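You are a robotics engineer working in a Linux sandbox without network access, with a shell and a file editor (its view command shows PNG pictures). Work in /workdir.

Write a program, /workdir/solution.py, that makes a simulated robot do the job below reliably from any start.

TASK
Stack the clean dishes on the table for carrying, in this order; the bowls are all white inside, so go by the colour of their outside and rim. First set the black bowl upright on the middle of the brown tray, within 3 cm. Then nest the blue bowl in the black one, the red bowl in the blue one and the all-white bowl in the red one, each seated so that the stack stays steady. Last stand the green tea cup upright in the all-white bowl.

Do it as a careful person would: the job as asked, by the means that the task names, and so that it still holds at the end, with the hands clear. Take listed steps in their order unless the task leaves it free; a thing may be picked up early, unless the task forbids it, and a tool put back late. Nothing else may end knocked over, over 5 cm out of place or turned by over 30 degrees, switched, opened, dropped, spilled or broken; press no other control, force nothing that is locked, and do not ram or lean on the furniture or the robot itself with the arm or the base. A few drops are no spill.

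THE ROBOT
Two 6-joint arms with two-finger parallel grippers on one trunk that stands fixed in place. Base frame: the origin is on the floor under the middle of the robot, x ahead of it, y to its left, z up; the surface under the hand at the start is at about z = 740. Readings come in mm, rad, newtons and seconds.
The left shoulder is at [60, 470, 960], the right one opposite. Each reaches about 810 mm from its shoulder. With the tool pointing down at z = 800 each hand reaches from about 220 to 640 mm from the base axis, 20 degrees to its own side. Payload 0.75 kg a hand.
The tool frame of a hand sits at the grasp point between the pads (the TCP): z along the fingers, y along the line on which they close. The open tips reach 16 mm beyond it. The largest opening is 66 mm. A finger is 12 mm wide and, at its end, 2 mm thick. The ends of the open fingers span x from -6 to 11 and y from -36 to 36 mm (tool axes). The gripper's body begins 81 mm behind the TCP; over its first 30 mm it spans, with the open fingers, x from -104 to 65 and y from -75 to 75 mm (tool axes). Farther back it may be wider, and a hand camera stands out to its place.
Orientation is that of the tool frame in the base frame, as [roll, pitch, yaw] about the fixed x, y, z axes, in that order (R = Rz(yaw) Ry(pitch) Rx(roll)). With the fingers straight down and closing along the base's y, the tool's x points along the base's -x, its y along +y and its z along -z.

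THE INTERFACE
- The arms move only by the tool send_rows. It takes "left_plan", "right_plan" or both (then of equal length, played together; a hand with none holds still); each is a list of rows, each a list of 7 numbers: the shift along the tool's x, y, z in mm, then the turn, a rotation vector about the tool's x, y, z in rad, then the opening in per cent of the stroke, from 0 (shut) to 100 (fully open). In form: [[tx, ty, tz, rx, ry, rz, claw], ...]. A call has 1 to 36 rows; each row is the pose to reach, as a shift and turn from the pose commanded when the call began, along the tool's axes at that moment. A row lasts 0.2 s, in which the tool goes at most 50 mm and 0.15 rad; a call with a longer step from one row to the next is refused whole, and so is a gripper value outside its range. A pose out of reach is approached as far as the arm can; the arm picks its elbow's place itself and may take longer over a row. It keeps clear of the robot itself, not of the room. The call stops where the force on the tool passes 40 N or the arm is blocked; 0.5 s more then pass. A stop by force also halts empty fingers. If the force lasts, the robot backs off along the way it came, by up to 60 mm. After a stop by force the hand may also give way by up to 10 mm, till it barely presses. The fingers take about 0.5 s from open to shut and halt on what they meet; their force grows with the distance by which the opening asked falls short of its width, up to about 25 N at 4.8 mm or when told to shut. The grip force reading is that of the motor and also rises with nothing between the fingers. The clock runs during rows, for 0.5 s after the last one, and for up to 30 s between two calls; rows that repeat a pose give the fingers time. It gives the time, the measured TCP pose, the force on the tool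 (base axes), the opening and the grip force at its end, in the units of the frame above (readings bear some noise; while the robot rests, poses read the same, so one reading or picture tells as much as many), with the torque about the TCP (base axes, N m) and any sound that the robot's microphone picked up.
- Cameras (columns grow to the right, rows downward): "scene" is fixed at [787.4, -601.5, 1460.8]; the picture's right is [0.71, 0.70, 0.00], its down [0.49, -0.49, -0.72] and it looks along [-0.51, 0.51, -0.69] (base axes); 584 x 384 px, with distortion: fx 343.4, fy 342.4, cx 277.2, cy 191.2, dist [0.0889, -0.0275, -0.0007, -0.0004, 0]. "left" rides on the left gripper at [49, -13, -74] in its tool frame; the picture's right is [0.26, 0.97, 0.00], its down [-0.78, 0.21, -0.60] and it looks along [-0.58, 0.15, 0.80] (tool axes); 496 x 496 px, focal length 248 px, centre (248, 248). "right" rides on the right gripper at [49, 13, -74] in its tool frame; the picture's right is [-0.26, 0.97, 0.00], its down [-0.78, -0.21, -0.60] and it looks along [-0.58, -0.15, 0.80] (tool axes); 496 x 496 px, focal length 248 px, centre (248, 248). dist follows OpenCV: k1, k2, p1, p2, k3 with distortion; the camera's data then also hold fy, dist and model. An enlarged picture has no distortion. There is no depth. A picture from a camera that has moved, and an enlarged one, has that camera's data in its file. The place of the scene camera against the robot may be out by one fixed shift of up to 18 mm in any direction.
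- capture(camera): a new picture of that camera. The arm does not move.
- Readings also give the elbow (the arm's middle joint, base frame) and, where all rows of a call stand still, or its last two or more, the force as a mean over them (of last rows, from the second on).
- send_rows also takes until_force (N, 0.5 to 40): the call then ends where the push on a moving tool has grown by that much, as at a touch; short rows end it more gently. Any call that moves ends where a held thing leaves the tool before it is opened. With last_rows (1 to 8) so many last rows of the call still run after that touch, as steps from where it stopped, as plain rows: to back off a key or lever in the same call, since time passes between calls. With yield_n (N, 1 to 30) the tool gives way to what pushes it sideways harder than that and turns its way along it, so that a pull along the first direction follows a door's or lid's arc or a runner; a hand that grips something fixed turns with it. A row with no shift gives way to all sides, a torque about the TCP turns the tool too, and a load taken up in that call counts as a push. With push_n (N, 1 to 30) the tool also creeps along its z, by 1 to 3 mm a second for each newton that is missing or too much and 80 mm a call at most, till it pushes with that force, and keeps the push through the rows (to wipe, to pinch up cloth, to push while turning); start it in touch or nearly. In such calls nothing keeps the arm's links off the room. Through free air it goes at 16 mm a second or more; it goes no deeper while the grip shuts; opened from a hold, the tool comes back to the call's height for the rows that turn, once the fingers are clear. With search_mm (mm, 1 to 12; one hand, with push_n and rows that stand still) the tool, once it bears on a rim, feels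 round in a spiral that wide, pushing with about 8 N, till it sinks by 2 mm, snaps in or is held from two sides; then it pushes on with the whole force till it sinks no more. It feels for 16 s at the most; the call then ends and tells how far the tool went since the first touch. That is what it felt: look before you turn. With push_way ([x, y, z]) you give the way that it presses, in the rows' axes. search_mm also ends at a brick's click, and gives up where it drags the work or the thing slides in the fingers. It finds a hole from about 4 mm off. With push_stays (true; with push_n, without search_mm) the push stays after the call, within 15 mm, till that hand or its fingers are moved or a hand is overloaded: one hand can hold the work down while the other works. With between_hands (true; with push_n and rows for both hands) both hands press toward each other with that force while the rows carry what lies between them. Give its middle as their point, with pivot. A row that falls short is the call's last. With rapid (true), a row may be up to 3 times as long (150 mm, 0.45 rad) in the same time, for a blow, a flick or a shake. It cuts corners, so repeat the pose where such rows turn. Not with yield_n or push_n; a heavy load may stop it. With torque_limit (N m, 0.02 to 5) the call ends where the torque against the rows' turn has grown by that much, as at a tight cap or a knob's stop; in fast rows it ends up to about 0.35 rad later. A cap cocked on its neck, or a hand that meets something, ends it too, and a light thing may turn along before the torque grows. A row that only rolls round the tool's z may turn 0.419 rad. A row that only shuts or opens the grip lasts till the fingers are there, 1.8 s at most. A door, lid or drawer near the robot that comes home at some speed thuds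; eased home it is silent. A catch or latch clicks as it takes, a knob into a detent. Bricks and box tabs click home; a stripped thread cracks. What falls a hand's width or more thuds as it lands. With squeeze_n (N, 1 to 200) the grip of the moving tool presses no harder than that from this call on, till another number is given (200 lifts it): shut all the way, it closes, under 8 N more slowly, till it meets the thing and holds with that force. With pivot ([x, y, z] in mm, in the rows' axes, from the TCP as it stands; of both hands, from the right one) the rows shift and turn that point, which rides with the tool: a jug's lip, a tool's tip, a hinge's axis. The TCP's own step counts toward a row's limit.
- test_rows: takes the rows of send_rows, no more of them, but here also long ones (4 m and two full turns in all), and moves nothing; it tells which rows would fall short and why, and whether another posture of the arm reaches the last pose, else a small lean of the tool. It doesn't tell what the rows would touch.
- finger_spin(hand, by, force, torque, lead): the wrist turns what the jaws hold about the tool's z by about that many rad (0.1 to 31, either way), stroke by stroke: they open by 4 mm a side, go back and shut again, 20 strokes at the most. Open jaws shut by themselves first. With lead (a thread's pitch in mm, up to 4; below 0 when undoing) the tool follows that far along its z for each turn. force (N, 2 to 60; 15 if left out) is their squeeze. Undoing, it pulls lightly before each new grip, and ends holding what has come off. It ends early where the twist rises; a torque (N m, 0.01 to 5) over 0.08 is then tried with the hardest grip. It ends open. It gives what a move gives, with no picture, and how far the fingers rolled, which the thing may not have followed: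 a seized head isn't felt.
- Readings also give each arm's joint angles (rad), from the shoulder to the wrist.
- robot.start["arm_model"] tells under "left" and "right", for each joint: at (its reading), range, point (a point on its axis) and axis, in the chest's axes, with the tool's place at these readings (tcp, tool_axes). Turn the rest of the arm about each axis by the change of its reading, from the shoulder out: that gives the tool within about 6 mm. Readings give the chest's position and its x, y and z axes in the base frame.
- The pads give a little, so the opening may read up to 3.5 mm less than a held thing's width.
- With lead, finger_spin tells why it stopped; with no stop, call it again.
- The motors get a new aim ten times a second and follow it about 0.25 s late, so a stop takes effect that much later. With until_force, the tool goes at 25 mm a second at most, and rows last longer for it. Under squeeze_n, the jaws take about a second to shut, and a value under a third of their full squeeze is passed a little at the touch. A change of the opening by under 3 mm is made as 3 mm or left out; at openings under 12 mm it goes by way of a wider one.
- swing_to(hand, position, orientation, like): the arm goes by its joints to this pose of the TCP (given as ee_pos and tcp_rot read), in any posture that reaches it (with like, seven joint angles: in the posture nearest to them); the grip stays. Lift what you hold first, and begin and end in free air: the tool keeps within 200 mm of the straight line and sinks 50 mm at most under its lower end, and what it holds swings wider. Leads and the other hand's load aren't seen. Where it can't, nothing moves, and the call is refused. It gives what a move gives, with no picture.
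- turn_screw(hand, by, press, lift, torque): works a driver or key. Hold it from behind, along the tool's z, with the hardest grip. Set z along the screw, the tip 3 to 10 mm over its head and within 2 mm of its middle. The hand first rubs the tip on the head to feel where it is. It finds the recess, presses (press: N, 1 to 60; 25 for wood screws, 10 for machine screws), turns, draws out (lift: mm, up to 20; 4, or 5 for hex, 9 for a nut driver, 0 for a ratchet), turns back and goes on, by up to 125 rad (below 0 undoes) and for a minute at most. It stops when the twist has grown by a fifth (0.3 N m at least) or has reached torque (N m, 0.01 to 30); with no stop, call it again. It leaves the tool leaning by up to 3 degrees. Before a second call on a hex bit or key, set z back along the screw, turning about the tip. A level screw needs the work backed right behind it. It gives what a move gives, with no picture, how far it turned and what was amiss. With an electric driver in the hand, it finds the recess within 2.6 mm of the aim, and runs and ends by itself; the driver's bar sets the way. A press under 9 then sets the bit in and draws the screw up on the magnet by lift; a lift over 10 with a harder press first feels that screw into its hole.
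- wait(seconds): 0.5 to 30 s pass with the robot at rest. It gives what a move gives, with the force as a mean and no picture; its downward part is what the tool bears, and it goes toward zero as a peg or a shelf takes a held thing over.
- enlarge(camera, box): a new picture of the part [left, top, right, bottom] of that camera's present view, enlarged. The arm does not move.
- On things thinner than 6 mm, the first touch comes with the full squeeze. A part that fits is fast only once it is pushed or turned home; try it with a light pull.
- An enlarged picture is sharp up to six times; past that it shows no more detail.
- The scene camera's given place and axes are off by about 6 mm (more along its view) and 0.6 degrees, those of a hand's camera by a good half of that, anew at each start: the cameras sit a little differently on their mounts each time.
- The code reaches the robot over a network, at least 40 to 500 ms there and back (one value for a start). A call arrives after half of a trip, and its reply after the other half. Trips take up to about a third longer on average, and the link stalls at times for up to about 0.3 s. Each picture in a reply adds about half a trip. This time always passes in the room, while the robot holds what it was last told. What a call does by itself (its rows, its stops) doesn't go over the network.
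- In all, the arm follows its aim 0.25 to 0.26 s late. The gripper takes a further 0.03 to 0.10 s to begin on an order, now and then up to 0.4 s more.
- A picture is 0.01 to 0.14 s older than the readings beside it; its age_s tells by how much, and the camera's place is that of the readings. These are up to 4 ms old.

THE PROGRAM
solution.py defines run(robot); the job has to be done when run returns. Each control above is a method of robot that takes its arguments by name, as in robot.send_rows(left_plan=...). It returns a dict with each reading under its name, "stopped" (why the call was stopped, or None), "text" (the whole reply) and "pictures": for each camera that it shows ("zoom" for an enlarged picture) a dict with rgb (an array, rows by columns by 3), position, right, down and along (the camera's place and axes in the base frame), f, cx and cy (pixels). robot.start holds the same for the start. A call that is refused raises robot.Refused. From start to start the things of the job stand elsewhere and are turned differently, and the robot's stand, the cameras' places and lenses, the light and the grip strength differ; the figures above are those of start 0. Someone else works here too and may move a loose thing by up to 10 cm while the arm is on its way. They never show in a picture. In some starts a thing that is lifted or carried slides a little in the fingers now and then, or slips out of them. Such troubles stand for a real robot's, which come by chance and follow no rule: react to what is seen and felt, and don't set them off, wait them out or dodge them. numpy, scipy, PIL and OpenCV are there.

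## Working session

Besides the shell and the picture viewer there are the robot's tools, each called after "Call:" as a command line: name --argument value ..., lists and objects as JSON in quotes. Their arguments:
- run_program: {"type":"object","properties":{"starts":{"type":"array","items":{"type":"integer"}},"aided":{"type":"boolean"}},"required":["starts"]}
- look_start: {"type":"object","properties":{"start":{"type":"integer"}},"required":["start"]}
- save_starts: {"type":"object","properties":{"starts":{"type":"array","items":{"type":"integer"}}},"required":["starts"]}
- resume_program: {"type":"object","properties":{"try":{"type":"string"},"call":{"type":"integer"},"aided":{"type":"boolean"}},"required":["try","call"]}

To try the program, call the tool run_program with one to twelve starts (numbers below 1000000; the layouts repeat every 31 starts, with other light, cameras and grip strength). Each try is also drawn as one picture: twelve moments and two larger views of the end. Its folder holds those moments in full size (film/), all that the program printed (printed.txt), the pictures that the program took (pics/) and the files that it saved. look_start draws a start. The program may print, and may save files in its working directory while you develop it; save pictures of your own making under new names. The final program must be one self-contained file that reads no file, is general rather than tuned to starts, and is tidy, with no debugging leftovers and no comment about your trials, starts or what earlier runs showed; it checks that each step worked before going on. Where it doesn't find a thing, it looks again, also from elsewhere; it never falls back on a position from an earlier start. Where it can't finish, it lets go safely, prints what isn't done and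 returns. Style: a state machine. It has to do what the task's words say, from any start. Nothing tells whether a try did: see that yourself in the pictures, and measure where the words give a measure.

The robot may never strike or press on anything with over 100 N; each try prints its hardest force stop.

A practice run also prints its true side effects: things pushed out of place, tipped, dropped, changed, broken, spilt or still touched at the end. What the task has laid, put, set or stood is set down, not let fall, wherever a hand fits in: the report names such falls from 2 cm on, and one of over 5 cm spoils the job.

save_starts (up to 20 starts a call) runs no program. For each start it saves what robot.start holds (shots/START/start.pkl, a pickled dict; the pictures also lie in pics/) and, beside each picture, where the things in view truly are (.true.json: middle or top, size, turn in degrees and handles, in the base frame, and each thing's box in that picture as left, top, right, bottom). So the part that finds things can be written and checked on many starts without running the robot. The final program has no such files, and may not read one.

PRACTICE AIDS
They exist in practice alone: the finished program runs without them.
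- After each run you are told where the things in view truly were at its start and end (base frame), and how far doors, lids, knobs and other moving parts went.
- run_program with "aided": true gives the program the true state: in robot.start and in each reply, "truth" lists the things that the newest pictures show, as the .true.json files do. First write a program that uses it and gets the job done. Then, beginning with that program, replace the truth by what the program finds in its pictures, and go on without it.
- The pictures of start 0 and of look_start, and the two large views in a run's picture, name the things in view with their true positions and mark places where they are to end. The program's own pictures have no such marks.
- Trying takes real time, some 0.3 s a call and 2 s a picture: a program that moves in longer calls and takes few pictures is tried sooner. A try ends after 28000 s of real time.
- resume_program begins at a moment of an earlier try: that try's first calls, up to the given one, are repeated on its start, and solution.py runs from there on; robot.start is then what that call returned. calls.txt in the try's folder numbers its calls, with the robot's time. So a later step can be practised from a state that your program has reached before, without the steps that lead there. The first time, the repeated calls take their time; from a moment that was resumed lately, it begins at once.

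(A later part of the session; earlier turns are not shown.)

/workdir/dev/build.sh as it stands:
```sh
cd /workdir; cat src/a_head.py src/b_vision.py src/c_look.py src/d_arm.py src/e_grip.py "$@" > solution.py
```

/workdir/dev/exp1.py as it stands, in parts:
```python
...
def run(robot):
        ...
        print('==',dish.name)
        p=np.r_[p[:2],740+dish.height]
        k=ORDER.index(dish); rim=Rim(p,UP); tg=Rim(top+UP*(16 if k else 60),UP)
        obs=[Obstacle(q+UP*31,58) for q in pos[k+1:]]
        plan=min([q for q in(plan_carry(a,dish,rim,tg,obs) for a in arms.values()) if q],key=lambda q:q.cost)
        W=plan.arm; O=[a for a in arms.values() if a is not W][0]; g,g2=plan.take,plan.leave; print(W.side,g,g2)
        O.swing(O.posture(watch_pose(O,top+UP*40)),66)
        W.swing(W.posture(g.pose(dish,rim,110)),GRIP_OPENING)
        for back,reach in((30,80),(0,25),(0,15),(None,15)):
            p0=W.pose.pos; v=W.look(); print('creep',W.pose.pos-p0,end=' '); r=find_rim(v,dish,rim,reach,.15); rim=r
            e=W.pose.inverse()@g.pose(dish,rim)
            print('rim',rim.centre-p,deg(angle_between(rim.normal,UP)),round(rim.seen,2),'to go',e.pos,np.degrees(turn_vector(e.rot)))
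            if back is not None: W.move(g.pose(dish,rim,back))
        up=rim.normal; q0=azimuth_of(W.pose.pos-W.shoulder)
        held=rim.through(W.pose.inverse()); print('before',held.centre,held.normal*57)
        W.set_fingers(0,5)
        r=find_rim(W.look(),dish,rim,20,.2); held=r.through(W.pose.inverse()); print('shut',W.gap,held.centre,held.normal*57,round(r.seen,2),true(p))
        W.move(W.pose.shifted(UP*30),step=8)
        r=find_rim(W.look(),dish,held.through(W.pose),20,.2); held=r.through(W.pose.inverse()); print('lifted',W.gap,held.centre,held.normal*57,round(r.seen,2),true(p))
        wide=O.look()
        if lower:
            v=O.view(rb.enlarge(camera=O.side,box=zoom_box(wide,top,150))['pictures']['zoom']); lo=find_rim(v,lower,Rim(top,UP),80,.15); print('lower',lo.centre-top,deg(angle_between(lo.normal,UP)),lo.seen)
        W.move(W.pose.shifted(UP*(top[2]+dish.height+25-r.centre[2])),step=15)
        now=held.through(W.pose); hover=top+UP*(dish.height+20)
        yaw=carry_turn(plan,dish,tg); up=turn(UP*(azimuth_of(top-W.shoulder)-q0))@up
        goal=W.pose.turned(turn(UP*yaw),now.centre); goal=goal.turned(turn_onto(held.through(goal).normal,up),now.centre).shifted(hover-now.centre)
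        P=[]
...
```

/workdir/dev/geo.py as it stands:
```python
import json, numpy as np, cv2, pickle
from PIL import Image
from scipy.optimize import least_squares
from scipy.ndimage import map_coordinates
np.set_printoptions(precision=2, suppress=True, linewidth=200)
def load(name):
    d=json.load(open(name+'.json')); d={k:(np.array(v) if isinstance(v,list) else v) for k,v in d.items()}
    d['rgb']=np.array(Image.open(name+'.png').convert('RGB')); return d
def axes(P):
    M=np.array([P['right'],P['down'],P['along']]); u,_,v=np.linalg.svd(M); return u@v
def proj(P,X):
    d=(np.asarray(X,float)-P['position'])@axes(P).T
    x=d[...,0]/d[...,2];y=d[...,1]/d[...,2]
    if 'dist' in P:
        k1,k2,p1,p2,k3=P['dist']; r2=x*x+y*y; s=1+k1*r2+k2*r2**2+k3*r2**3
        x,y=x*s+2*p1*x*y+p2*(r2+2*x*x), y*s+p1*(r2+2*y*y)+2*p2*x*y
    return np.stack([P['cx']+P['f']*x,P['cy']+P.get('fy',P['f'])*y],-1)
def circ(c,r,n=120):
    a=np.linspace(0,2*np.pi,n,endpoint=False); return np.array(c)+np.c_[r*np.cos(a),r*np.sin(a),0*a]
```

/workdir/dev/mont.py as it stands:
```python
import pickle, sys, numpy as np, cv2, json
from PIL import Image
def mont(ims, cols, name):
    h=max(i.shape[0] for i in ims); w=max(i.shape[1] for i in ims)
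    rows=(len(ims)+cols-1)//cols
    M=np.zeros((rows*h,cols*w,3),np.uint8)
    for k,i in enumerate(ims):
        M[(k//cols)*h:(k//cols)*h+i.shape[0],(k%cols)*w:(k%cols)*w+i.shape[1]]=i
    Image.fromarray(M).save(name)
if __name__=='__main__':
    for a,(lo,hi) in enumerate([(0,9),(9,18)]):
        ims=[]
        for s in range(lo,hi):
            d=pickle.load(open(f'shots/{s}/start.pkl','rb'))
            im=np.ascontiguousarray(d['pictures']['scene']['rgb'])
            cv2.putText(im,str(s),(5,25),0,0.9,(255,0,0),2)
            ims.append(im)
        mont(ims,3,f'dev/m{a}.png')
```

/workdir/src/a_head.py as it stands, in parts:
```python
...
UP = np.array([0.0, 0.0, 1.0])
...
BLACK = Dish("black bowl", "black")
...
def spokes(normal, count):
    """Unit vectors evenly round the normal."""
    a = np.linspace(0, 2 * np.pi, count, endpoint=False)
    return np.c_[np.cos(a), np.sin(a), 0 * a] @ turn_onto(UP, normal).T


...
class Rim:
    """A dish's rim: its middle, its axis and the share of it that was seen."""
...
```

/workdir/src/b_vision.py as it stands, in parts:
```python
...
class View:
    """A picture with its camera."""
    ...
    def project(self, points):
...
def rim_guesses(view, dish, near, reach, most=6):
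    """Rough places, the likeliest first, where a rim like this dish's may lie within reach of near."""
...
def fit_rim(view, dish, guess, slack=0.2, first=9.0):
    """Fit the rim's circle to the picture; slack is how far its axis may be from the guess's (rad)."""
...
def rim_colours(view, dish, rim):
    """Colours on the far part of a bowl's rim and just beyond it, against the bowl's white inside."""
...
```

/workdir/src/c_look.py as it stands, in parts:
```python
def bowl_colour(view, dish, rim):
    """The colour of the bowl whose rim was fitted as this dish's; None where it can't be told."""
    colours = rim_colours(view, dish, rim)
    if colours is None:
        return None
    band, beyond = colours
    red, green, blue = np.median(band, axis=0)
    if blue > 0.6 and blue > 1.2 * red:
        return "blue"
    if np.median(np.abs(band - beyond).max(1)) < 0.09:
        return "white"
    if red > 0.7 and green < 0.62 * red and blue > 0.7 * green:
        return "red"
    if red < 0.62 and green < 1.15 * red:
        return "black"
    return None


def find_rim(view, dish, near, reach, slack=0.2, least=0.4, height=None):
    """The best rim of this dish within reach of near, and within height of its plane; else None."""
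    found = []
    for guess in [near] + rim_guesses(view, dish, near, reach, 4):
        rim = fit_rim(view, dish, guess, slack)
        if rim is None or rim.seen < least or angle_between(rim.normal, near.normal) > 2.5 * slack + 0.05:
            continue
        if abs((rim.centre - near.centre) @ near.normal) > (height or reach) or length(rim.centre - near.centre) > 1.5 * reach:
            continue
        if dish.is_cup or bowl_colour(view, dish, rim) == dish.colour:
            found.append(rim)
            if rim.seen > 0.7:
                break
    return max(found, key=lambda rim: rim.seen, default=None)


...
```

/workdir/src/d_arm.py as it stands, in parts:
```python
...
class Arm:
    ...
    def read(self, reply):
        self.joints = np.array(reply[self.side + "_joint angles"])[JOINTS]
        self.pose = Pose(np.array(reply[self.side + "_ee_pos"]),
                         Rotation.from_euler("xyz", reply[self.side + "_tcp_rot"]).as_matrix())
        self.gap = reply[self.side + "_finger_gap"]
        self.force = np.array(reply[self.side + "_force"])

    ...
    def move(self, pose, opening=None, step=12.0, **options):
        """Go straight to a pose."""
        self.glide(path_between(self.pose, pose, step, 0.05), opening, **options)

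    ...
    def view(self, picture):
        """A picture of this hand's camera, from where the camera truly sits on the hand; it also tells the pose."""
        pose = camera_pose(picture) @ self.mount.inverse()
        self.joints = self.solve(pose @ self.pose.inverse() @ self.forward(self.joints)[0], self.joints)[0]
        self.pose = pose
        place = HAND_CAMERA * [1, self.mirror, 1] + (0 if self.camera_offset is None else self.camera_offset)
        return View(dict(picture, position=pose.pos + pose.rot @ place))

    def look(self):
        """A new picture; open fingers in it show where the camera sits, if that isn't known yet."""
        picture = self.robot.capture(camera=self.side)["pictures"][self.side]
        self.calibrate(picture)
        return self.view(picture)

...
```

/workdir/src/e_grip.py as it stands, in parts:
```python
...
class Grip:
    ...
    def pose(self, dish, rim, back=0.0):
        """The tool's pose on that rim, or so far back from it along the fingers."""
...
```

View /workdir/dev/m.png

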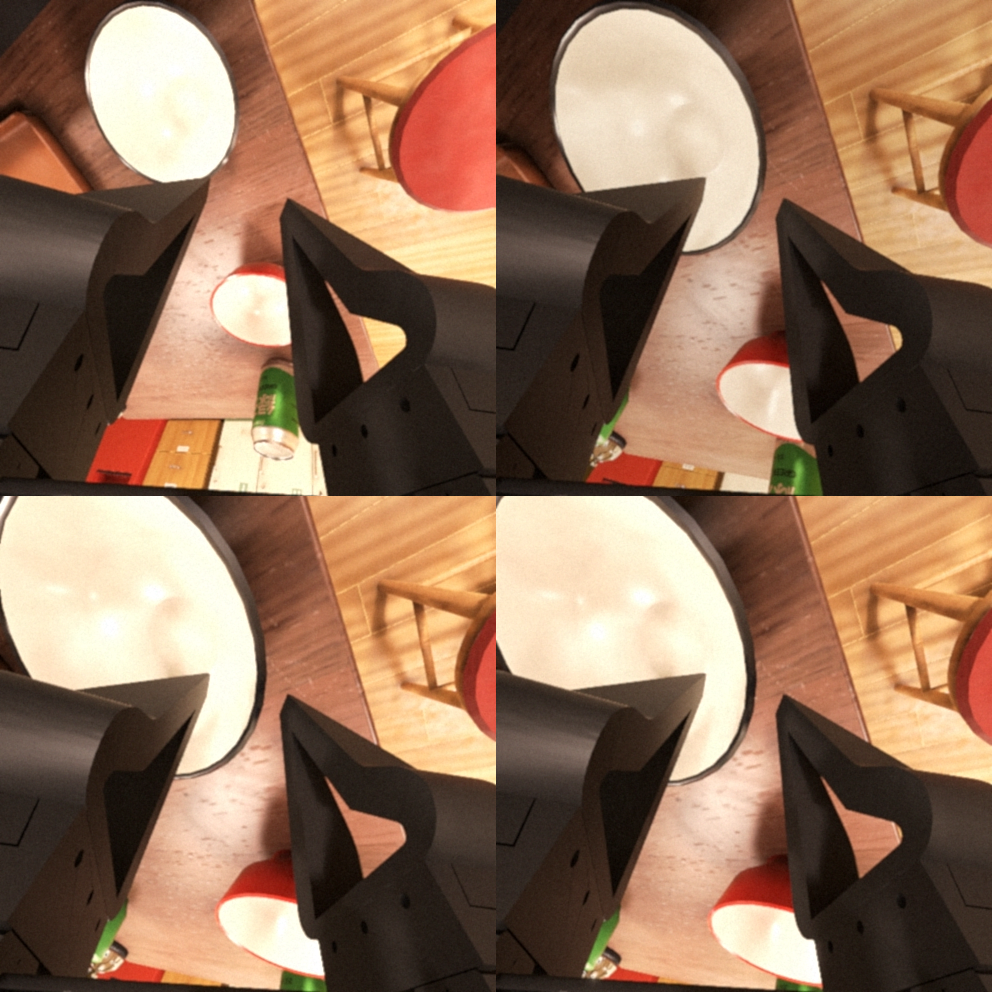

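```bash
cd /workdir && sed -i 's/r=find_rim(v,dish,rim,reach,.15); rim=r/r=find_rim(v,dish,rim,reach,.15,.25); rim=r/; s/find_rim(W.look(),dish,rim,20,.2)/find_rim(W.look(),dish,rim,20,.2,.2)/; s/find_rim(W.look(),dish,held.through(W.pose),20,.2)/find_rim(W.look(),dish,held.through(W.pose),20,.2,.2)/' dev/exp1.py && sh dev/build.sh dev/exp1.py && grep -n "find_rim" dev/exp1.py | cut -c1-160
```

```text
29:            p0=W.pose.pos; v=W.look(); print('creep',W.pose.pos-p0,end=' '); r=find_rim(v,dish,rim,reach,.15,.25); rim=r
36:        r=find_rim(W.look(),dish,rim,20,.2,.2); held=r.through(W.pose.inverse()); print('shut',W.gap,held.centre,held.normal*57,round(r.seen,2),true(p))
38:        r=find_rim(W.look(),dish,held.through(W.pose),20,.2,.2); held=r.through(W.pose.inverse()); print('lifted',W.gap,held.centre,held.normal*57,round(r.se
41:            v=O.view(rb.enlarge(camera=O.side,box=zoom_box(wide,top,150))['pictures']['zoom']); lo=find_rim(v,lower,Rim(top,UP),80,.15); print('lower',lo.cen
50:        r=find_rim(W.look(),dish,held.through(W.pose),20,.2,.2); held=r.through(W.pose.inverse()); print('carried',W.gap,held.centre,held.normal*57,round(r.s
54:            v=O.view(rb.enlarge(camera=O.side,box=zoom_box(wide,guess.centre-UP*15,110 if reach<50 else 150))['pictures']['zoom']); r=find_rim(v,dish,guess,r
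69:        v=O.view(rb.enlarge(camera=O.side,box=zoom_box(wide,r.centre,110))['pictures']['zoom']); r=find_rim(v,dish,r,20,.2)
```

Call:
run_program --starts '[7]' --aided true

```text
start 7: the program crashed; ended at 17 s after 9 calls; force stops 0; side effects: none; picture: runs/008_start7/film.png
truly, at the start (base frame, mm): rice bowl middle [274.0, 271.0, 771.0], turned -172.0 degrees; guest room tray middle [296.0, -38.0, 750.0], turned 87.0 degrees; rice bowl middle [368.0, -284.0, 771.0], turned 56.0 degrees; rice bowl middle [485.0, 254.0, 771.0], turned 142.0 degrees; rice bowl middle [521.0, -291.0, 771.0], turned 176.0 degrees; tea cup middle [545.0, -82.0, 778.0], turned 143.0 degrees; drink can middle [670.0, 200.0, 801.0], turned -60.0 degrees
truly, at the end (base frame, mm): rice bowl middle [274.0, 271.0, 771.0], turned -172.0 degrees; guest room tray middle [296.0, -38.0, 750.0], turned 87.0 degrees; rice bowl middle [368.0, -284.0, 771.0], turned 56.0 degrees; rice bowl middle [485.0, 254.0, 771.0], turned 142.0 degrees; rice bowl middle [521.0, -291.0, 771.0], turned 176.0 degrees; tea cup middle [545.0, -82.0, 778.0], turned 143.0 degrees; drink can middle [670.0, 200.0, 801.0], turned -60.0 degrees
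== black bowl
left Grip(azimuth=np.float64(0.8215127927059198), facing=-1, pitch=0.0) Grip(azimuth=np.float64(2.0055546831261917), facing=-1, pitch=0.0)
creep [-0.3  0.5  0. ] rim [-7.9 -5.2 10.1] 5.1 0.84 to go [  0.9 -10.9 110.9] [ 5.1 -0.4  0.1]
creep [-0.6  0.4  0.3] rim [-0.7 -2.1  8.2] 4.5 0.76 to go [-5.1  6.1 29.1] [-0.2  0.   0.1]
creep [-0.4  0.6  0.2] rim [ 1.6 -0.5  7.4] 4.3 0.55 to go [-4.   2.1 -0.2] [-0.5  0.2  0.1]
creep [-0.3  0.4  0. ] Traceback (most recent call last):
  File "<frozen runpy>", line 203, in _run_module_as_main
  File "<frozen runpy>", line 88, in _run_code
  File "solution.py", line 780, in run
    e=W.pose.inverse()@g.pose(dish,rim)
                       ~~~~~~^^^^^^^^^^
  File "solution.py", line 651, in pose
    return Pose(rim.centre, turn_onto(UP, rim.normal)) @ Pose(tip - rot @ (TIP + back * UP), rot)
                ^^^^^^^^^^
AttributeError: 'NoneType' object has no attribute 'centre'
```

```bash
cd /workdir && cat > dev/lib.py <<'E'
import sys, os
sys.path.insert(0,'/workdir/dev')
from geo import load
from mont import mont
from PIL import Image
import pickle, json, glob
for f in ('a_head','b_vision','c_look','d_arm','e_grip'):
    exec(compile(open(f'/workdir/src/{f}.py').read(),f,'exec'))
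np.set_printoptions(precision=2, suppress=True, linewidth=200)
def draw(view,dish,rim,im=None,col=(0,255,0)):
    im=np.ascontiguousarray(view.rgb.astype(np.uint8)) if im is None else im
    for p in view.project(rim.centre+dish.edge*spokes(rim.normal,72)): cv2.circle(im,tuple(int(round(x)) for x in p),1,col,-1)
    return im
E
cat > dev/t6.py <<'E'
from lib import *
P=load('/workdir/runs/008_start7/pics/011_left'); v=View(P)
near=Rim(np.array([275.6,270.5,808]),UP)
for g in [near]+rim_guesses(v,BLACK,near,25,4):
    r=fit_rim(v,BLACK,g,.15); print(g.centre, r, r and bowl_colour(v,BLACK,r))
    if r: 
        c=rim_colours(v,BLACK,r); print(c and (np.median(c[0],0),np.median(c[1],0),len(c[0])))
E
python dev/t6.py
```

```text
[275.6 270.5 808. ] Rim(centre=array([272.02, 270.31, 804.3 ]), normal=array([0.05, 0.06, 1.  ]), seen=0.4652777777777778) None
None
[269.16 270.98 803.47] Rim(centre=array([272.03, 270.31, 804.29]), normal=array([0.05, 0.06, 1.  ]), seen=0.4652777777777778) None
None
```

```bash
cd /workdir && python - <<'E'
s=open('src/c_look.py').read()
s=s.replace('''    """The colour of the bowl whose rim was fitted as this dish's; None where it can't be told."""
    colours = rim_colours(view, dish, rim)
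    if colours is None:
        return None''','''    """The colour of the bowl whose rim was fitted as this dish's."""
    colours = rim_colours(view, dish, rim)
    if colours is None:
        return "hidden"''')
s=s.replace('''        return "black"
    return None''','''        return "black"
    return "other"''')
s=s.replace('bowl_colour(view, dish, rim) == dish.colour:','bowl_colour(view, dish, rim) in (dish.colour, "hidden"):')
open('src/c_look.py','w').write(s)
E
sh dev/build.sh dev/exp1.py
```

```text
(no output)
```

Call:
run_program --starts '[7]' --aided true

```text
start 7: the program crashed; ended at 12 s after 5 calls; force stops 0; side effects: none; picture: runs/009_start7/film.png
truly, at the start (base frame, mm): rice bowl middle [274.0, 271.0, 771.0], turned -172.0 degrees; guest room tray middle [296.0, -38.0, 750.0], turned 87.0 degrees; rice bowl middle [368.0, -284.0, 771.0], turned 56.0 degrees; rice bowl middle [485.0, 254.0, 771.0], turned 142.0 degrees; rice bowl middle [521.0, -291.0, 771.0], turned 176.0 degrees; tea cup middle [545.0, -82.0, 778.0], turned 143.0 degrees; drink can middle [670.0, 200.0, 801.0], turned -60.0 degrees
truly, at the end (base frame, mm): rice bowl middle [254.0, 219.0, 771.0], turned -172.0 degrees; guest room tray middle [296.0, -38.0, 750.0], turned 87.0 degrees; rice bowl middle [368.0, -284.0, 771.0], turned 56.0 degrees; rice bowl middle [485.0, 254.0, 771.0], turned 142.0 degrees; rice bowl middle [521.0, -291.0, 771.0], turned 176.0 degrees; tea cup middle [545.0, -82.0, 778.0], turned 143.0 degrees; drink can middle [670.0, 200.0, 801.0], turned -60.0 degrees
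== black bowl
left Grip(azimuth=np.float64(0.8215127927059198), facing=-1, pitch=0.0) Grip(azimuth=np.float64(2.0055546831261917), facing=-1, pitch=0.0)
creep [-0.3  0.5  0. ] rim [-7.9 -5.2 10.1] 5.1 0.84 to go [  0.9 -10.9 110.9] [ 5.1 -0.4  0.1]
creep [-0.6  0.5  0.2] Traceback (most recent call last):
  File "<frozen runpy>", line 203, in _run_module_as_main
  File "<frozen runpy>", line 88, in _run_code
  File "solution.py", line 780, in run
    e=W.pose.inverse()@g.pose(dish,rim)
                       ~~~~~~^^^^^^^^^^
  File "solution.py", line 651, in pose
    return Pose(rim.centre, turn_onto(UP, rim.normal)) @ Pose(tip - rot @ (TIP + back * UP), rot)
                ^^^^^^^^^^
AttributeError: 'NoneType' object has no attribute 'centre'
```

```bash
cd /workdir && python - <<'E'
s=open('dev/exp1.py').read()
s=s.replace('''        for back,reach in((30,80),(0,25),(0,15),(None,15)):
''','''        todo=[(30,80),(0,25),(0,15),(None,15)]
        while todo:
            back,reach=todo.pop(0)
''')
s=s.replace('''r=find_rim(v,dish,rim,reach,.15,.25); rim=r
''','''r=find_rim(v,dish,rim,reach,.15,.25)
            if r is None:
                print('LOST'); W.move(g.pose(dish,rim,130)); r=find_rim(W.look(),dish,rim,130,.15,.3,40); back=110; todo=[(30,80),(0,25),(0,15),(None,15)]; p=p+(r.centre-rim.centre)*[1,1,0]
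            rim=r
''')
open('dev/exp1.py','w').write(s)
E
sh dev/build.sh dev/exp1.py
```

```text
(no output)
```

Call:
run_program --starts '[7]' --aided true

```text
start 7: the program ran to its end; ended at 282 s after 195 calls; force stops 0; side effects: none; picture: runs/010_start7/film.png
truly, at the start (base frame, mm): rice bowl middle [274.0, 271.0, 771.0], turned -172.0 degrees; guest room tray middle [296.0, -38.0, 750.0], turned 87.0 degrees; rice bowl middle [368.0, -284.0, 771.0], turned 56.0 degrees; rice bowl middle [485.0, 254.0, 771.0], turned 142.0 degrees; rice bowl middle [521.0, -291.0, 771.0], turned 176.0 degrees; tea cup middle [545.0, -82.0, 778.0], turned 143.0 degrees; drink can middle [670.0, 200.0, 801.0], turned -60.0 degrees
truly, at the end (base frame, mm): rice bowl middle [297.0, -32.0, 775.0], turned -97.0 degrees; guest room tray middle [302.0, -28.0, 750.0], turned 87.0 degrees; rice bowl middle [297.0, -32.0, 788.0], turned 155.0 degrees; rice bowl middle [297.0, -32.0, 801.0], turned 47.0 degrees; rice bowl middle [297.0, -32.0, 820.0], turned -91.0 degrees; tea cup middle [296.0, -32.0, 838.0], turned 137.0 degrees
.81 obs z 844.2 arm z 851.0 F [-2.8 -7.1 25.4] #150 [301 -26 822]t2y-89 [301 -27 801]t1y45
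opened #152 [297 -31 824]t7y-89 [298 -30 803]t5y45
after 19.731411063670866 [-1.   1.8  0.1] 2.2 #155 [296 -33 821]t2y-90 [297 -33 801]t0y47
== green tea cup
right Grip(azimuth=np.float64(-1.9433323822969921), facing=-1, pitch=0.25) Grip(azimuth=np.float64(-2.070947432242651), facing=-1, pitch=0.25)
creep [ 2.3 -2.2  0.5] rim [ 2.2 -4.4 -0.8] 2.0 0.97 to go [ 4.7 -4.8 84.1] [ 2.8 -1.3  1.5]
creep [ 2.1 -2.1  0.3] rim [ 3.4 -5.6 -0.1] 1.8 0.81 to go [ 1.5  1.  28.8] [-0.2  0.3 -0.3]
creep [ 1.9 -2.4  0.3] rim [ 4.  -6.6  0.2] 1.8 0.74 to go [-0.6 -2.7 -0.3] [ 0.5 -0.1  0.3]
creep [ 2.5 -2.2  0.3] rim [ 4.3 -6.5  0.1] 1.8 0.74 to go [-0.6  0.1 -0.8] [-0.   0.1 -0.2]
before [  7.5 -32.    0.2] [ 14.   -3.  -55.2]
shut 5.6 [  5.6 -31.1  -0.9] [ 13.7  -3.  -55.2] 0.65 #166 [544 -81 778]t1y146
lifted 5.6 [  5.5 -31.1  -0.7] [ 13.6  -2.9 -55.3] 0.64 #168 [542 -84 796]t1y146
lower [-17.8  17.6  -8.3] 4.6 0.8194444444444444
carried 5.6 [  5.5 -31.   -1. ] [ 13.7  -3.5 -55.2] 0.63 #173 [297 -33 915]t1y140 [296 -33 821]t2y-90
z 86.8 lat [-3.1 -3.3] tilt [-2.   3.2] seen 0.66 obs z 944.5 arm z 950.3 F [ 8.5 17.6 -2.7] #174 [297 -33 915]t1y140 [296 -33 821]t2y-90
z 43.4 lat [ 2.  -1.5] tilt [-1.8  0.7] seen 0.49 obs z 900.8 arm z 906.0 F [-3.5 -6.4  1.2] #176 [300 -34 870]t3y140 [296 -33 821]t2y-90
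z 27.6 lat [-0.2  1.5] tilt [ 2.  -2.4] seen 0.56 obs z 885.3 arm z 888.2 F [ -6.1 -15.9  -2.3] #178 [296 -33 852]t5y140 [296 -33 821]t2y-90
z 19.7 lat [-1.2 -0.4] tilt [ 2.1 -2.7] seen 0.56 obs z 877.5 arm z 880.6 F [-1.3 -4.5  2.3] #180 [295 -36 845]t5y140 [296 -33 821]t2y-90
z 17.5 lat [-1.3  0.9] tilt [ 2.2 -2.8] seen 0.56 obs z 875.3 arm z 877.6 F [2.1 3.6 5.3] #182 [295 -35 842]t5y140 [296 -33 821]t1y-90
z 15.1 lat [-0.3  1.4] tilt [ 1.9 -2.3] seen 0.56 obs z 872.8 arm z 875.9 F [2.4 3.7 6.8] #184 [296 -33 840]t4y140 [296 -33 820]t1y-90
z 13.7 lat [-0.5  0.5] tilt [-0.5 -1. ] seen 0.55 obs z 871.4 arm z 873.5 F [ 1.7  4.2 11.8] #186 [296 -33 839]t2y139 [297 -33 820]t1y-90
z 13.6 lat [0.3 1.7] tilt [-1.  -0.3] seen 0.53 obs z 871.3 arm z 872.7 F [ 0.4 -0.8 14.2] #188 [297 -31 838]t1y138 [297 -32 820]t1y-90
z 12.6 lat [0.5 1.9] tilt [-1.6  0.4] seen 0.53 obs z 870.2 arm z 872.0 F [ 1.3  6.4 21.7] #190 [298 -31 838]t1y138 [297 -32 820]t1y-90
opened #192 [296 -31 838]t1y139 [297 -32 820]t0y-90
after 24.687879451776514 [-1.1 -0.2  0.1] 2.6 #195 [296 -32 838]t0y137 [297 -32 820]t0y-91
```

```bash
cd /workdir && cut -c1-220 runs/010_start7/printed.txt
```

```text
== black bowl
left Grip(azimuth=np.float64(0.8215127927059198), facing=-1, pitch=0.0) Grip(azimuth=np.float64(2.0055546831261917), facing=-1, pitch=0.0)
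creep [-0.2  0.  -0.2] rim [-7.7 -5.6 10.1] 5.0 0.83 to go [  0.6 -11.2 110.6] [ 4.9 -0.3  0.2]
creep [-0.4  0.4 -0.2] rim [-0.7 -2.1  8. ] 4.5 0.76 to go [-4.3  7.2 29. ] [ 0.  -0.1 -0.1]
creep [-0.3  0.4 -0.1] rim [ 1.5 -0.5  7.1] 4.3 0.5 to go [-2.9  1.7 -0.1] [-0.3 -0.  -0.1]
creep [-0.2  0.5  0.2] rim [ 1.4 -0.2  7.3] 4.2 0.4 to go [-2.4 -0.8 -1.4] [ 0.3  0.1 -0.4]
before [  1.8 -53.4  17.4] [ -0.2 -15.5 -54.9]
shut 4.9 [  8.5 -52.5  15.8] [  2.3 -13.5 -55.3] 0.26 #11 [271 274 772]t3y-178
lifted 4.9 [  8.1 -52.5  17.5] [  2.1 -15.5 -54.8] 0.29 #13 [272 275 800]t2y-178
carried 4.9 [  7.9 -52.4  18.1] [  2.4 -15.7 -54.7] 0.3 #17 [283 -45 791]t2y-110
z 11.9 lat [-6.7  3. ] tilt [0. 0.] seen 0.83 obs z 820.1 arm z 818.9 F [-7.1 14.9 -0.5] #18 [283 -45 791]t2y-110
z 14.8 lat [-0.2  0. ] tilt [0. 0.] seen 0.79 obs z 822.7 arm z 821.8 F [-9.1 14.5  0. ] #20 [290 -48 794]t2y-110
z 4.4 lat [-1.3  2.2] tilt [0. 0.] seen 0.83 obs z 812.0 arm z 811.4 F [ 0.9 -3.9  4.7] #22 [288 -46 783]t2y-110
z -0.7 lat [-1.2  2.3] tilt [0. 0.] seen 0.82 obs z 806.7 arm z 806.3 F [ 1.4 -2.5  4.7] #24 [288 -46 778]t2y-110
z -3.4 lat [-0.6  1.8] tilt [0. 0.] seen 0.85 obs z 804.4 arm z 803.6 F [-0.9  0.1  7.3] #26 [288 -46 775]t2y-110
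z -3.9 lat [0.5 0.7] tilt [0. 0.] seen 0.83 obs z 804.2 arm z 803.1 F [-1.5  2.7  8.7] #28 [289 -48 775]t2y-110
z -4.3 lat [ 1.3 -0.9] tilt [0. 0.] seen 0.81 obs z 804.3 arm z 802.7 F [-1.1  1.5 13.4] #30 [290 -50 776]t2y-110
opened #32 [289 -50 776]t3y-111
after #35 [289 -46 775]t0y-111
== blue bowl
right Grip(azimuth=np.float64(-3.6456173240638154), facing=-1, pitch=0.0) Grip(azimuth=np.float64(-2.070947432242651), facing=-1, pitch=0.0)
creep [-0.2 -1.6 -0.3] rim [-8.3 -5.3 -5.2] 0.9 0.78 to go [  4.7   5.7 113.2] [-0.2 -0.8  0.3]
creep [-0.4 -1.6 -0.2] rim [-5.5 -8.6 -4. ] 1.2 0.69 to go [-1.5 -5.6 28.8] [ 0.2 -0.2  0.3]
creep [-0.4 -2.   0. ] rim [-4.5 -9.  -3.2] 0.9 0.66 to go [-0.4 -0.8  0.6] [0.  0.6 0.2]
creep [-0.4 -1.7 -0.1] rim [-4.3 -9.4 -3.1] 1.2 0.68 to go [-4.6 -3.2 -2.5] [ 0.3 -1.1 -0.5]
before [ -0.9 -55.8  16.3] [  1.  -15.4 -54.9]
shut 4.4 [ -2.4 -51.4  15.7] [ -0.1 -13.3 -55.4] 0.54 #46 [ 366 -282  771]t2y58
lifted 4.2 [ -3.5 -50.9  17.6] [ -0.8 -15.9 -54.7] 0.57 #48 [ 365 -282  796]t2y60
lower [-25.3   5.5  -9.7] 2.5 0.9097222222222222
carried 4.2 [ -3.7 -51.   17.7] [ -0.9 -16.5 -54.6] 0.59 #53 [291 -35 855]t2y150 [289 -46 775]t0y-111
z 80.1 lat [ 2.4 11.4] tilt [1.7 1.1] seen 0.73 obs z 877.3 arm z 883.2 F [ -5.9 -11.9   0.1] #54 [291 -35 855]t2y150 [289 -46 775]t0y-111
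z 47.0 lat [0.3 1.4] tilt [ 2.2 -1. ] seen 0.59 obs z 844.3 arm z 848.5 F [-0.6 -0.1  4.2] #56 [290 -48 819]t0y150 [289 -46 775]t0y-111
z 32.6 lat [-0.9  2.8] tilt [-1.3 -1. ] seen 0.53 obs z 829.9 arm z 830.6 F [0.1 3.  4.9] #58 [290 -48 801]t3y150 [289 -46 775]t1y-111
z 25.9 lat [-0.6  0.8] tilt [-0.6 -0.4] seen 0.61 obs z 823.2 arm z 826.4 F [0.1 2.4 5.4] #60 [290 -48 797]t3y150 [289 -47 775]t2y-110
z 23.1 lat [-0.2  1.3] tilt [-0.8 -0.1] seen 0.59 obs z 820.3 arm z 823.6 F [ 0.   1.  10.6] #62 [290 -47 795]t3y150 [290 -48 775]t1y-109
z 22.2 lat [1.2 2.4] tilt [-1.4  0.4] seen 0.62 obs z 819.5 arm z 823.6 F [-2.6 -2.2 16.1] #64 [291 -45 795]t4y150 [291 -46 775]t1y-109
z 22.8 lat [2.1 4. ] tilt [-2.2  0.3] seen 0.65 obs z 820.0 arm z 823.1 F [-2.  -2.4 19.1] #66 [292 -44 795]t4y150 [292 -44 775]t2y-108
z 22.9 lat [3.7 5.6] tilt [-3.4  1. ] seen 0.66 obs z 820.1 arm z 822.9 F [-2.3 -3.8 23.2] #68 [294 -41 795]t6y150 [294 -41 776]t3y-108
z 30.1 lat [ 4.  11.3] tilt [-6.6  0.5] seen 0.56 obs z 827.3 arm z 822.9 F [-4.2 -6.8 27.7] #70 [295 -39 795]t7y150 [295 -39 776]t4y-108
opened #72 [287 -44 794]t23y153 [289 -39 781]t24y-99
after 13.550780606340993 [ 6.1 19.9 -0. ] 0.5 #75 [294 -26 788]t0y153 [294 -26 775]t0y-99
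== red bowl
left Grip(azimuth=np.float64(3.718509178351625), facing=1, pitch=0.0) Grip(azimuth=np.float64(2.0055546831261917), facing=1, pitch=0.0)
creep [-0.9  0.4  0.1] rim [-9.4 12.6 -8.9] 4.5 0.9 to go [ 19.9  -1.2 111.3] [3.1 2.9 0.7]
creep [-0.3  0.5  0. ] rim [-2.9 12.6 -8.1] 3.9 0.71 to go [-7.6  9.5 29.2] [-1.  -0.3 -0.7]
creep [-0.   0.6 -0.2] rim [-0.1 13.2 -7.2] 4.0 0.72 to go [-4.5  4.7 -3. ] [ 0.2 -0.7 -0.1]
creep [-0.3  0.5  0.2] rim [-0.1 13.  -6.5] 4.0 0.72 to go [ 0.2 -0.2 -0.9] [-0.   0.1 -0. ]
before [ 4.8 52.3 18.2] [ -0.1  15.7 -54.8]
shut 5.4 [ 2.8 51.9 17.9] [ -1.   15.6 -54.8] 0.59 #86 [486 253 771]t1y140
lifted 5.3 [ 2.3 51.8 18.6] [ -1.2  16.3 -54.6] 0.56 #88 [485 256 796]t2y140
lower [-9.6 11.4 -0.9] 8.6 0.5902777777777778
carried 5.3 [ 2.3 51.8 19. ] [ -1.2  16.5 -54.5] 0.62 #93 [292 -45 870]t3y44 [294 -26 788]t0y153
z 81.2 lat [-5.4 -8.7] tilt [3.6 1.7] seen 0.81 obs z 899.0 arm z 895.4 F [-8.  16.4 -3.2] #94 [292 -45 870]t3y44 [294 -26 788]t0y153
z 48.4 lat [ 2.5 -3.9] tilt [0.5 0.5] seen 0.90 obs z 866.8 arm z 864.1 F [-2.5  2.7  2.8] #96 [298 -35 838]t6y43 [294 -26 788]t0y153
z 26.3 lat [ 0.8 -0.7] tilt [-0.4  0.1] seen 0.92 obs z 845.5 arm z 842.9 F [ 1.2 -1.1  4.8] #98 [295 -29 816]t7y43 [295 -27 788]t1y153
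z 19.0 lat [ 0.3 -1.2] tilt [-0.4 -0.2] seen 0.92 obs z 838.3 arm z 835.6 F [-4.8  6.8  2.3] #100 [294 -28 809]t7y43 [295 -28 789]t2y152
z 15.6 lat [ 0.4 -1.9] tilt [-0.4 -0.2] seen 0.92 obs z 834.7 arm z 832.2 F [ 0.7 -1.2  5.2] #102 [295 -29 805]t7y43 [295 -29 789]t3y151
z 15.0 lat [ 0.9 -3.2] tilt [ 0.2 -0. ] seen 0.91 obs z 834.0 arm z 831.3 F [ 0.8 -1.8  9.2] #104 [295 -30 805]t7y43 [296 -30 789]t3y151
z 14.6 lat [ 1.4 -4.2] tilt [2.  0.2] seen 0.92 obs z 833.5 arm z 829.5 F [ 2.3 -2.7 12. ] #106 [296 -32 804]t5y43 [296 -32 789]t2y151
z 14.0 lat [ 2.1 -4.9] tilt [3.3 0.3] seen 0.90 obs z 832.7 arm z 827.8 F [ 1.  -1.6 12.9] #108 [296 -33 804]t3y44 [297 -34 788]t1y152
z 13.1 lat [ 2.9 -5.8] tilt [4.8 0.6] seen 0.89 obs z 831.6 arm z 825.8 F [ 0.1 -0.4 13.8] #110 [297 -35 803]t2y44 [298 -35 788]t0y152
opened #112 [296 -31 804]t3y44 [296 -33 789]t4y152
after 11.77505367974735 [ 2.8 -4.8 -0.8] 6.7 #115 [298 -34 801]t0y44 [298 -34 788]t0y152
== all-white bowl
right Grip(azimuth=np.float64(-3.8184685932498725), facing=-1, pitch=0.0) Grip(azimuth=np.float64(-2.070947432242651), facing=-1, pitch=0.0)
creep [-0.4 -1.4 -0.1] rim [-6.8 -4.6 -4.8] 1.5 0.67 to go [-1.3 -8.9 87.9] [-0.3 -3.3  1.4]
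creep [-0.6 -1.2 -0.1] rim [-5.  -6.4 -3.6] 1.7 0.67 to go [-4.2 -3.  29.6] [ 0.1 -0.8  0. ]
creep [-0.7 -1.2 -0.1] rim [-4.5 -7.2 -3.5] 1.6 0.61 to go [-3.1 -2.7 -0.6] [ 0.4 -0.6  0.2]
creep [-0.4 -1.2 -0.3] rim [-4.3 -7.2 -3.3] 1.6 0.63 to go [-0.9  0.1 -0.9] [-0.1  0.1  0.2]
before [  3.8 -52.3  18.3] [ -0.  -15.8 -54.8]
shut 4.9 [  7.8 -51.8  17.2] [  1.5 -15.2 -54.9] 0.48 #126 [ 520 -294  771]t2y172
lifted 4.9 [  7.9 -51.8  17.5] [  1.5 -15.3 -54.9] 0.47 #128 [ 518 -296  795]t1y172
lower [-16.9  15.9  -8.9] 2.4 0.9027777777777778
carried 4.9 [  7.7 -51.7  17.7] [  1.4 -15.7 -54.8] 0.42 #133 [291 -35 881]t1y-88 [298 -34 801]t0y44
z 80.1 lat [-7.  -0.1] tilt [0.5 0.6] seen 0.83 obs z 903.7 arm z 909.5 F [ -5.5 -12.7  -2. ] #134 [291 -35 882]t1y-88 [298 -34 801]t0y44
z 44.1 lat [ 1.  -3.5] tilt [0.4 0. ] seen 0.82 obs z 867.4 arm z 874.2 F [-0.4  1.8  5.3] #136 [299 -38 845]t1y-87 [298 -34 801]t0y44
z 26.4 lat [0.1 0.2] tilt [-0.1 -0.7] seen 0.81 obs z 849.8 arm z 856.4 F [ 0.8 -1.6  4.5] #138 [297 -34 828]t0y-88 [298 -34 801]t0y44
z 23.0 lat [0.4 0.8] tilt [-0.  -0.5] seen 0.80 obs z 846.4 arm z 853.1 F [ 0.7 -0.2  5.9] #140 [298 -33 824]t0y-89 [298 -34 801]t0y44
z 21.0 lat [0.7 1.6] tilt [-0.5 -0.4] seen 0.81 obs z 844.4 arm z 850.9 F [-0.2 -1.1  8.8] #142 [298 -32 822]t0y-89 [298 -33 801]t0y44
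z 21.0 lat [1.4 2.9] tilt [-1.1 -0.1] seen 0.81 obs z 844.4 arm z 850.6 F [-1.  -2.6 14.1] #144 [299 -31 822]t1y-89 [299 -31 801]t0y44
z 21.0 lat [2.  4.4] tilt [-1.4  0.1] seen 0.82 obs z 844.4 arm z 850.7 F [-0.8 -1.4 18.4] #146 [300 -29 822]t1y-89 [300 -30 801]t0y44
z 20.8 lat [2.8 5.7] tilt [-1.7  0.3] seen 0.82 obs z 844.2 arm z 850.8 F [-1.1 -4.  22.6] #148 [300 -28 822]t2y-89 [300 -28 801]t0y45
z 20.9 lat [3.5 7. ] tilt [-2.1  0.6] seen 0.81 obs z 844.2 arm z 851.0 F [-2.8 -7.1 25.4] #150 [301 -26 822]t2y-89 [301 -27 801]t1y45
opened #152 [297 -31 824]t7y-89 [298 -30 803]t5y45
after 19.731411063670866 [-1.   1.8  0.1] 2.2 #155 [296 -33 821]t2y-90 [297 -33 801]t0y47
== green tea cup
right Grip(azimuth=np.float64(-1.9433323822969921), facing=-1, pitch=0.25) Grip(azimuth=np.float64(-2.070947432242651), facing=-1, pitch=0.25)
creep [ 2.3 -2.2  0.5] rim [ 2.2 -4.4 -0.8] 2.0 0.97 to go [ 4.7 -4.8 84.1] [ 2.8 -1.3  1.5]
creep [ 2.1 -2.1  0.3] rim [ 3.4 -5.6 -0.1] 1.8 0.81 to go [ 1.5  1.  28.8] [-0.2  0.3 -0.3]
creep [ 1.9 -2.4  0.3] rim [ 4.  -6.6  0.2] 1.8 0.74 to go [-0.6 -2.7 -0.3] [ 0.5 -0.1  0.3]
creep [ 2.5 -2.2  0.3] rim [ 4.3 -6.5  0.1] 1.8 0.74 to go [-0.6  0.1 -0.8] [-0.   0.1 -0.2]
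before [  7.5 -32.    0.2] [ 14.   -3.  -55.2]
shut 5.6 [  5.6 -31.1  -0.9] [ 13.7  -3.  -55.2] 0.65 #166 [544 -81 778]t1y146
lifted 5.6 [  5.5 -31.1  -0.7] [ 13.6  -2.9 -55.3] 0.64 #168 [542 -84 796]t1y146
lower [-17.8  17.6  -8.3] 4.6 0.8194444444444444
carried 5.6 [  5.5 -31.   -1. ] [ 13.7  -3.5 -55.2] 0.63 #173 [297 -33 915]t1y140 [296 -33 821]t2y-90
z 86.8 lat [-3.1 -3.3] tilt [-2.   3.2] seen 0.66 obs z 944.5 arm z 950.3 F [ 8.5 17.6 -2.7] #174 [297 -33 915]t1y140 [296 -33 821]t2y-90
z 43.4 lat [ 2.  -1.5] tilt [-1.8  0.7] seen 0.49 obs z 900.8 arm z 906.0 F [-3.5 -6.4  1.2] #176 [300 -34 870]t3y140 [296 -33 821]t2y-90
z 27.6 lat [-0.2  1.5] tilt [ 2.  -2.4] seen 0.56 obs z 885.3 arm z 888.2 F [ -6.1 -15.9  -2.3] #178 [296 -33 852]t5y140 [296 -33 821]t2y-90
z 19.7 lat [-1.2 -0.4] tilt [ 2.1 -2.7] seen 0.56 obs z 877.5 arm z 880.6 F [-1.3 -4.5  2.3] #180 [295 -36 845]t5y140 [296 -33 821]t2y-90
z 17.5 lat [-1.3  0.9] tilt [ 2.2 -2.8] seen 0.56 obs z 875.3 arm z 877.6 F [2.1 3.6 5.3] #182 [295 -35 842]t5y140 [296 -33 821]t1y-90
z 15.1 lat [-0.3  1.4] tilt [ 1.9 -2.3] seen 0.56 obs z 872.8 arm z 875.9 F [2.4 3.7 6.8] #184 [296 -33 840]t4y140 [296 -33 820]t1y-90
z 13.7 lat [-0.5  0.5] tilt [-0.5 -1. ] seen 0.55 obs z 871.4 arm z 873.5 F [ 1.7  4.2 11.8] #186 [296 -33 839]t2y139 [297 -33 820]t1y-90
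z 13.6 lat [0.3 1.7] tilt [-1.  -0.3] seen 0.53 obs z 871.3 arm z 872.7 F [ 0.4 -0.8 14.2] #188 [297 -31 838]t1y138 [297 -32 820]t1y-90
z 12.6 lat [0.5 1.9] tilt [-1.6  0.4] seen 0.53 obs z 870.2 arm z 872.0 F [ 1.3  6.4 21.7] #190 [298 -31 838]t1y138 [297 -32 820]t1y-90
opened #192 [296 -31 838]t1y139 [297 -32 820]t0y-90
after 24.687879451776514 [-1.1 -0.2  0.1] 2.6 #195 [296 -32 838]t0y137 [297 -32 820]t0y-91
```

View /workdir/runs/010_start7/film.png

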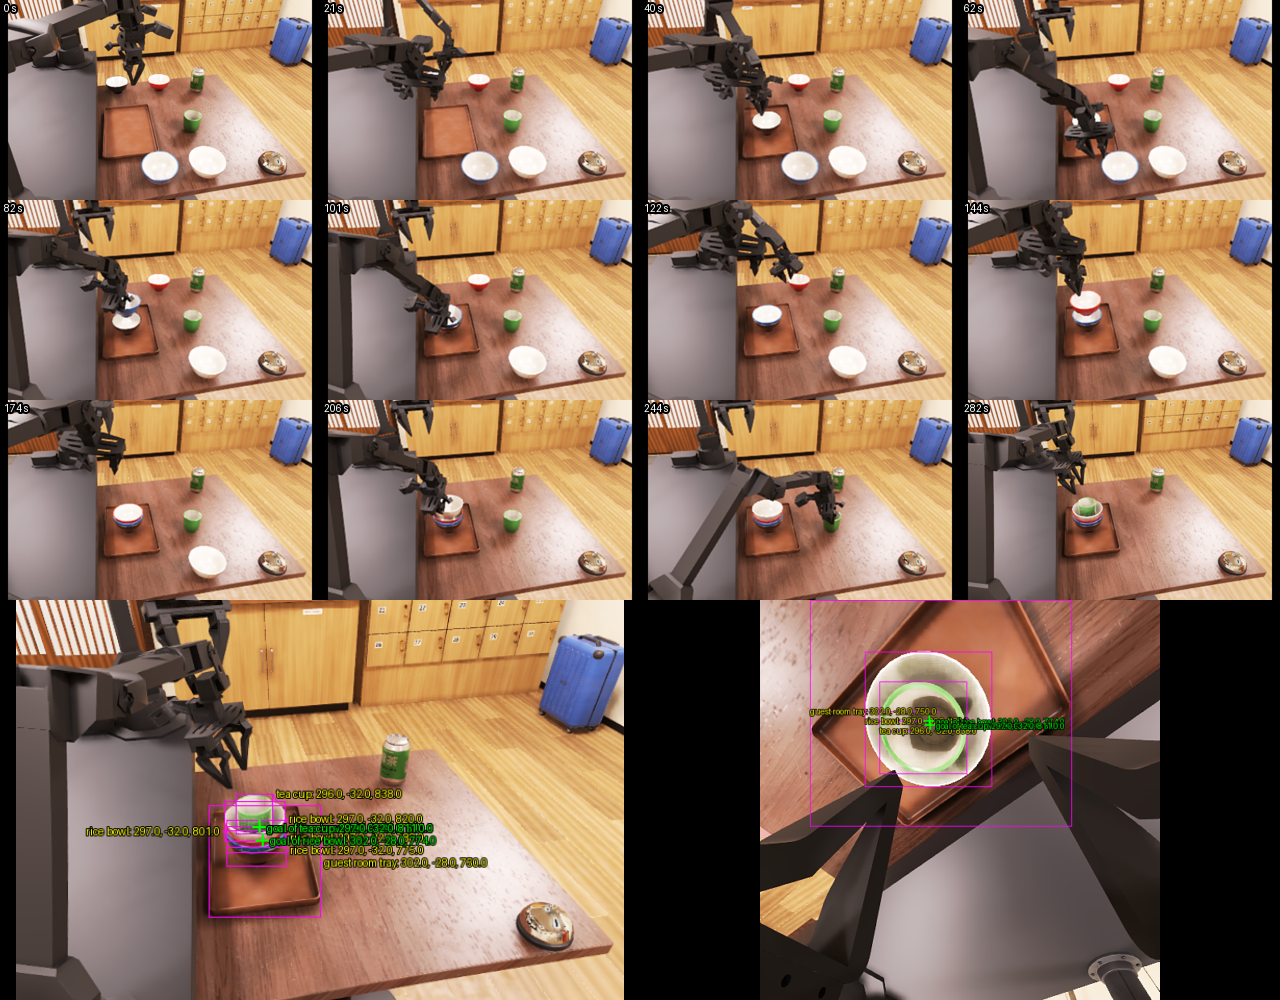

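```bash
cd /workdir && ls runs/010_start7/pics/*.png | xargs -n1 basename | tr '\n' ' '; grep -n enlarge runs/010_start7/calls.txt | awk '{printf "%s ",$1}'
```

```text
000_left.png 000_right.png 000_scene.png 004_left.png 006_left.png 009_left.png 011_left.png 013_left.png 016_left.png 017_right.png 021_left.png 022_zoom.png 024_zoom.png 027_zoom.png 029_zoom.png 031_zoom.png 034_zoom.png 036_zoom.png 038_zoom.png 042_zoom.png 046_right.png 049_right.png 051_right.png 053_right.png 056_right.png 058_right.png 059_left.png 060_zoom.png 065_right.png 066_zoom.png 068_zoom.png 071_zoom.png 073_zoom.png 075_zoom.png 078_zoom.png 080_zoom.png 082_zoom.png 085_zoom.png 087_zoom.png 091_zoom.png 095_left.png 098_left.png 100_left.png 102_left.png 105_left.png 107_left.png 108_right.png 109_zoom.png 113_left.png 114_zoom.png 117_zoom.png 119_zoom.png 121_zoom.png 124_zoom.png 126_zoom.png 128_zoom.png 130_zoom.png 133_zoom.png 135_zoom.png 138_zoom.png 142_right.png 144_right.png 146_right.png 149_right.png 151_right.png 153_right.png 154_left.png 155_zoom.png 159_right.png 160_zoom.png 162_zoom.png 165_zoom.png 167_zoom.png 169_zoom.png 171_zoom.png 173_zoom.png 176_zoom.png 178_zoom.png 180_zoom.png 183_zoom.png 187_right.png 189_right.png 191_right.png 193_right.png 196_right.png 198_right.png 199_left.png 200_zoom.png 203_right.png 204_zoom.png 207_zoom.png 209_zoom.png 211_zoom.png 213_zoom.png 215_zoom.png 217_zoom.png 219_zoom.png 222_zoom.png 224_zoom.png 227_zoom.png 18:18 20:20 22:22 24:24 26:26 28:28 30:30 32:32 35:35 50:50 54:54 56:56 58:58 60:60 62:62 64:64 66:66 68:68 70:70 72:72 75:75 90:90 94:94 96:96 98:98 100:100 102:102 104:104 106:106 108:108 110:110 112:112 115:115 130:130 134:134 136:136 138:138 140:140 142:142 144:144 146:146 148:148 150:150 152:152 155:155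 170:170 174:174 176:176 178:178 180:180 182:182 184:184 186:186 188:188 190:190 192:192 195:195 
```

```bash
cd /workdir && python -c "
import sys; sys.path.insert(0,'dev')
from mont import *
N='059_left 060_zoom 066_zoom 073_zoom 108_right 109_zoom 114_zoom 121_zoom 155_zoom 160_zoom 167_zoom 183_zoom 200_zoom 204_zoom 213_zoom 227_zoom'.split()
ims=[cv2.resize(np.array(Image.open(f'runs/010_start7/pics/{n}.png').convert('RGB')),(330,330),interpolation=cv2.INTER_AREA) for n in N]
mont(ims,4,'dev/m.png')"
```

```text
(no output)
```

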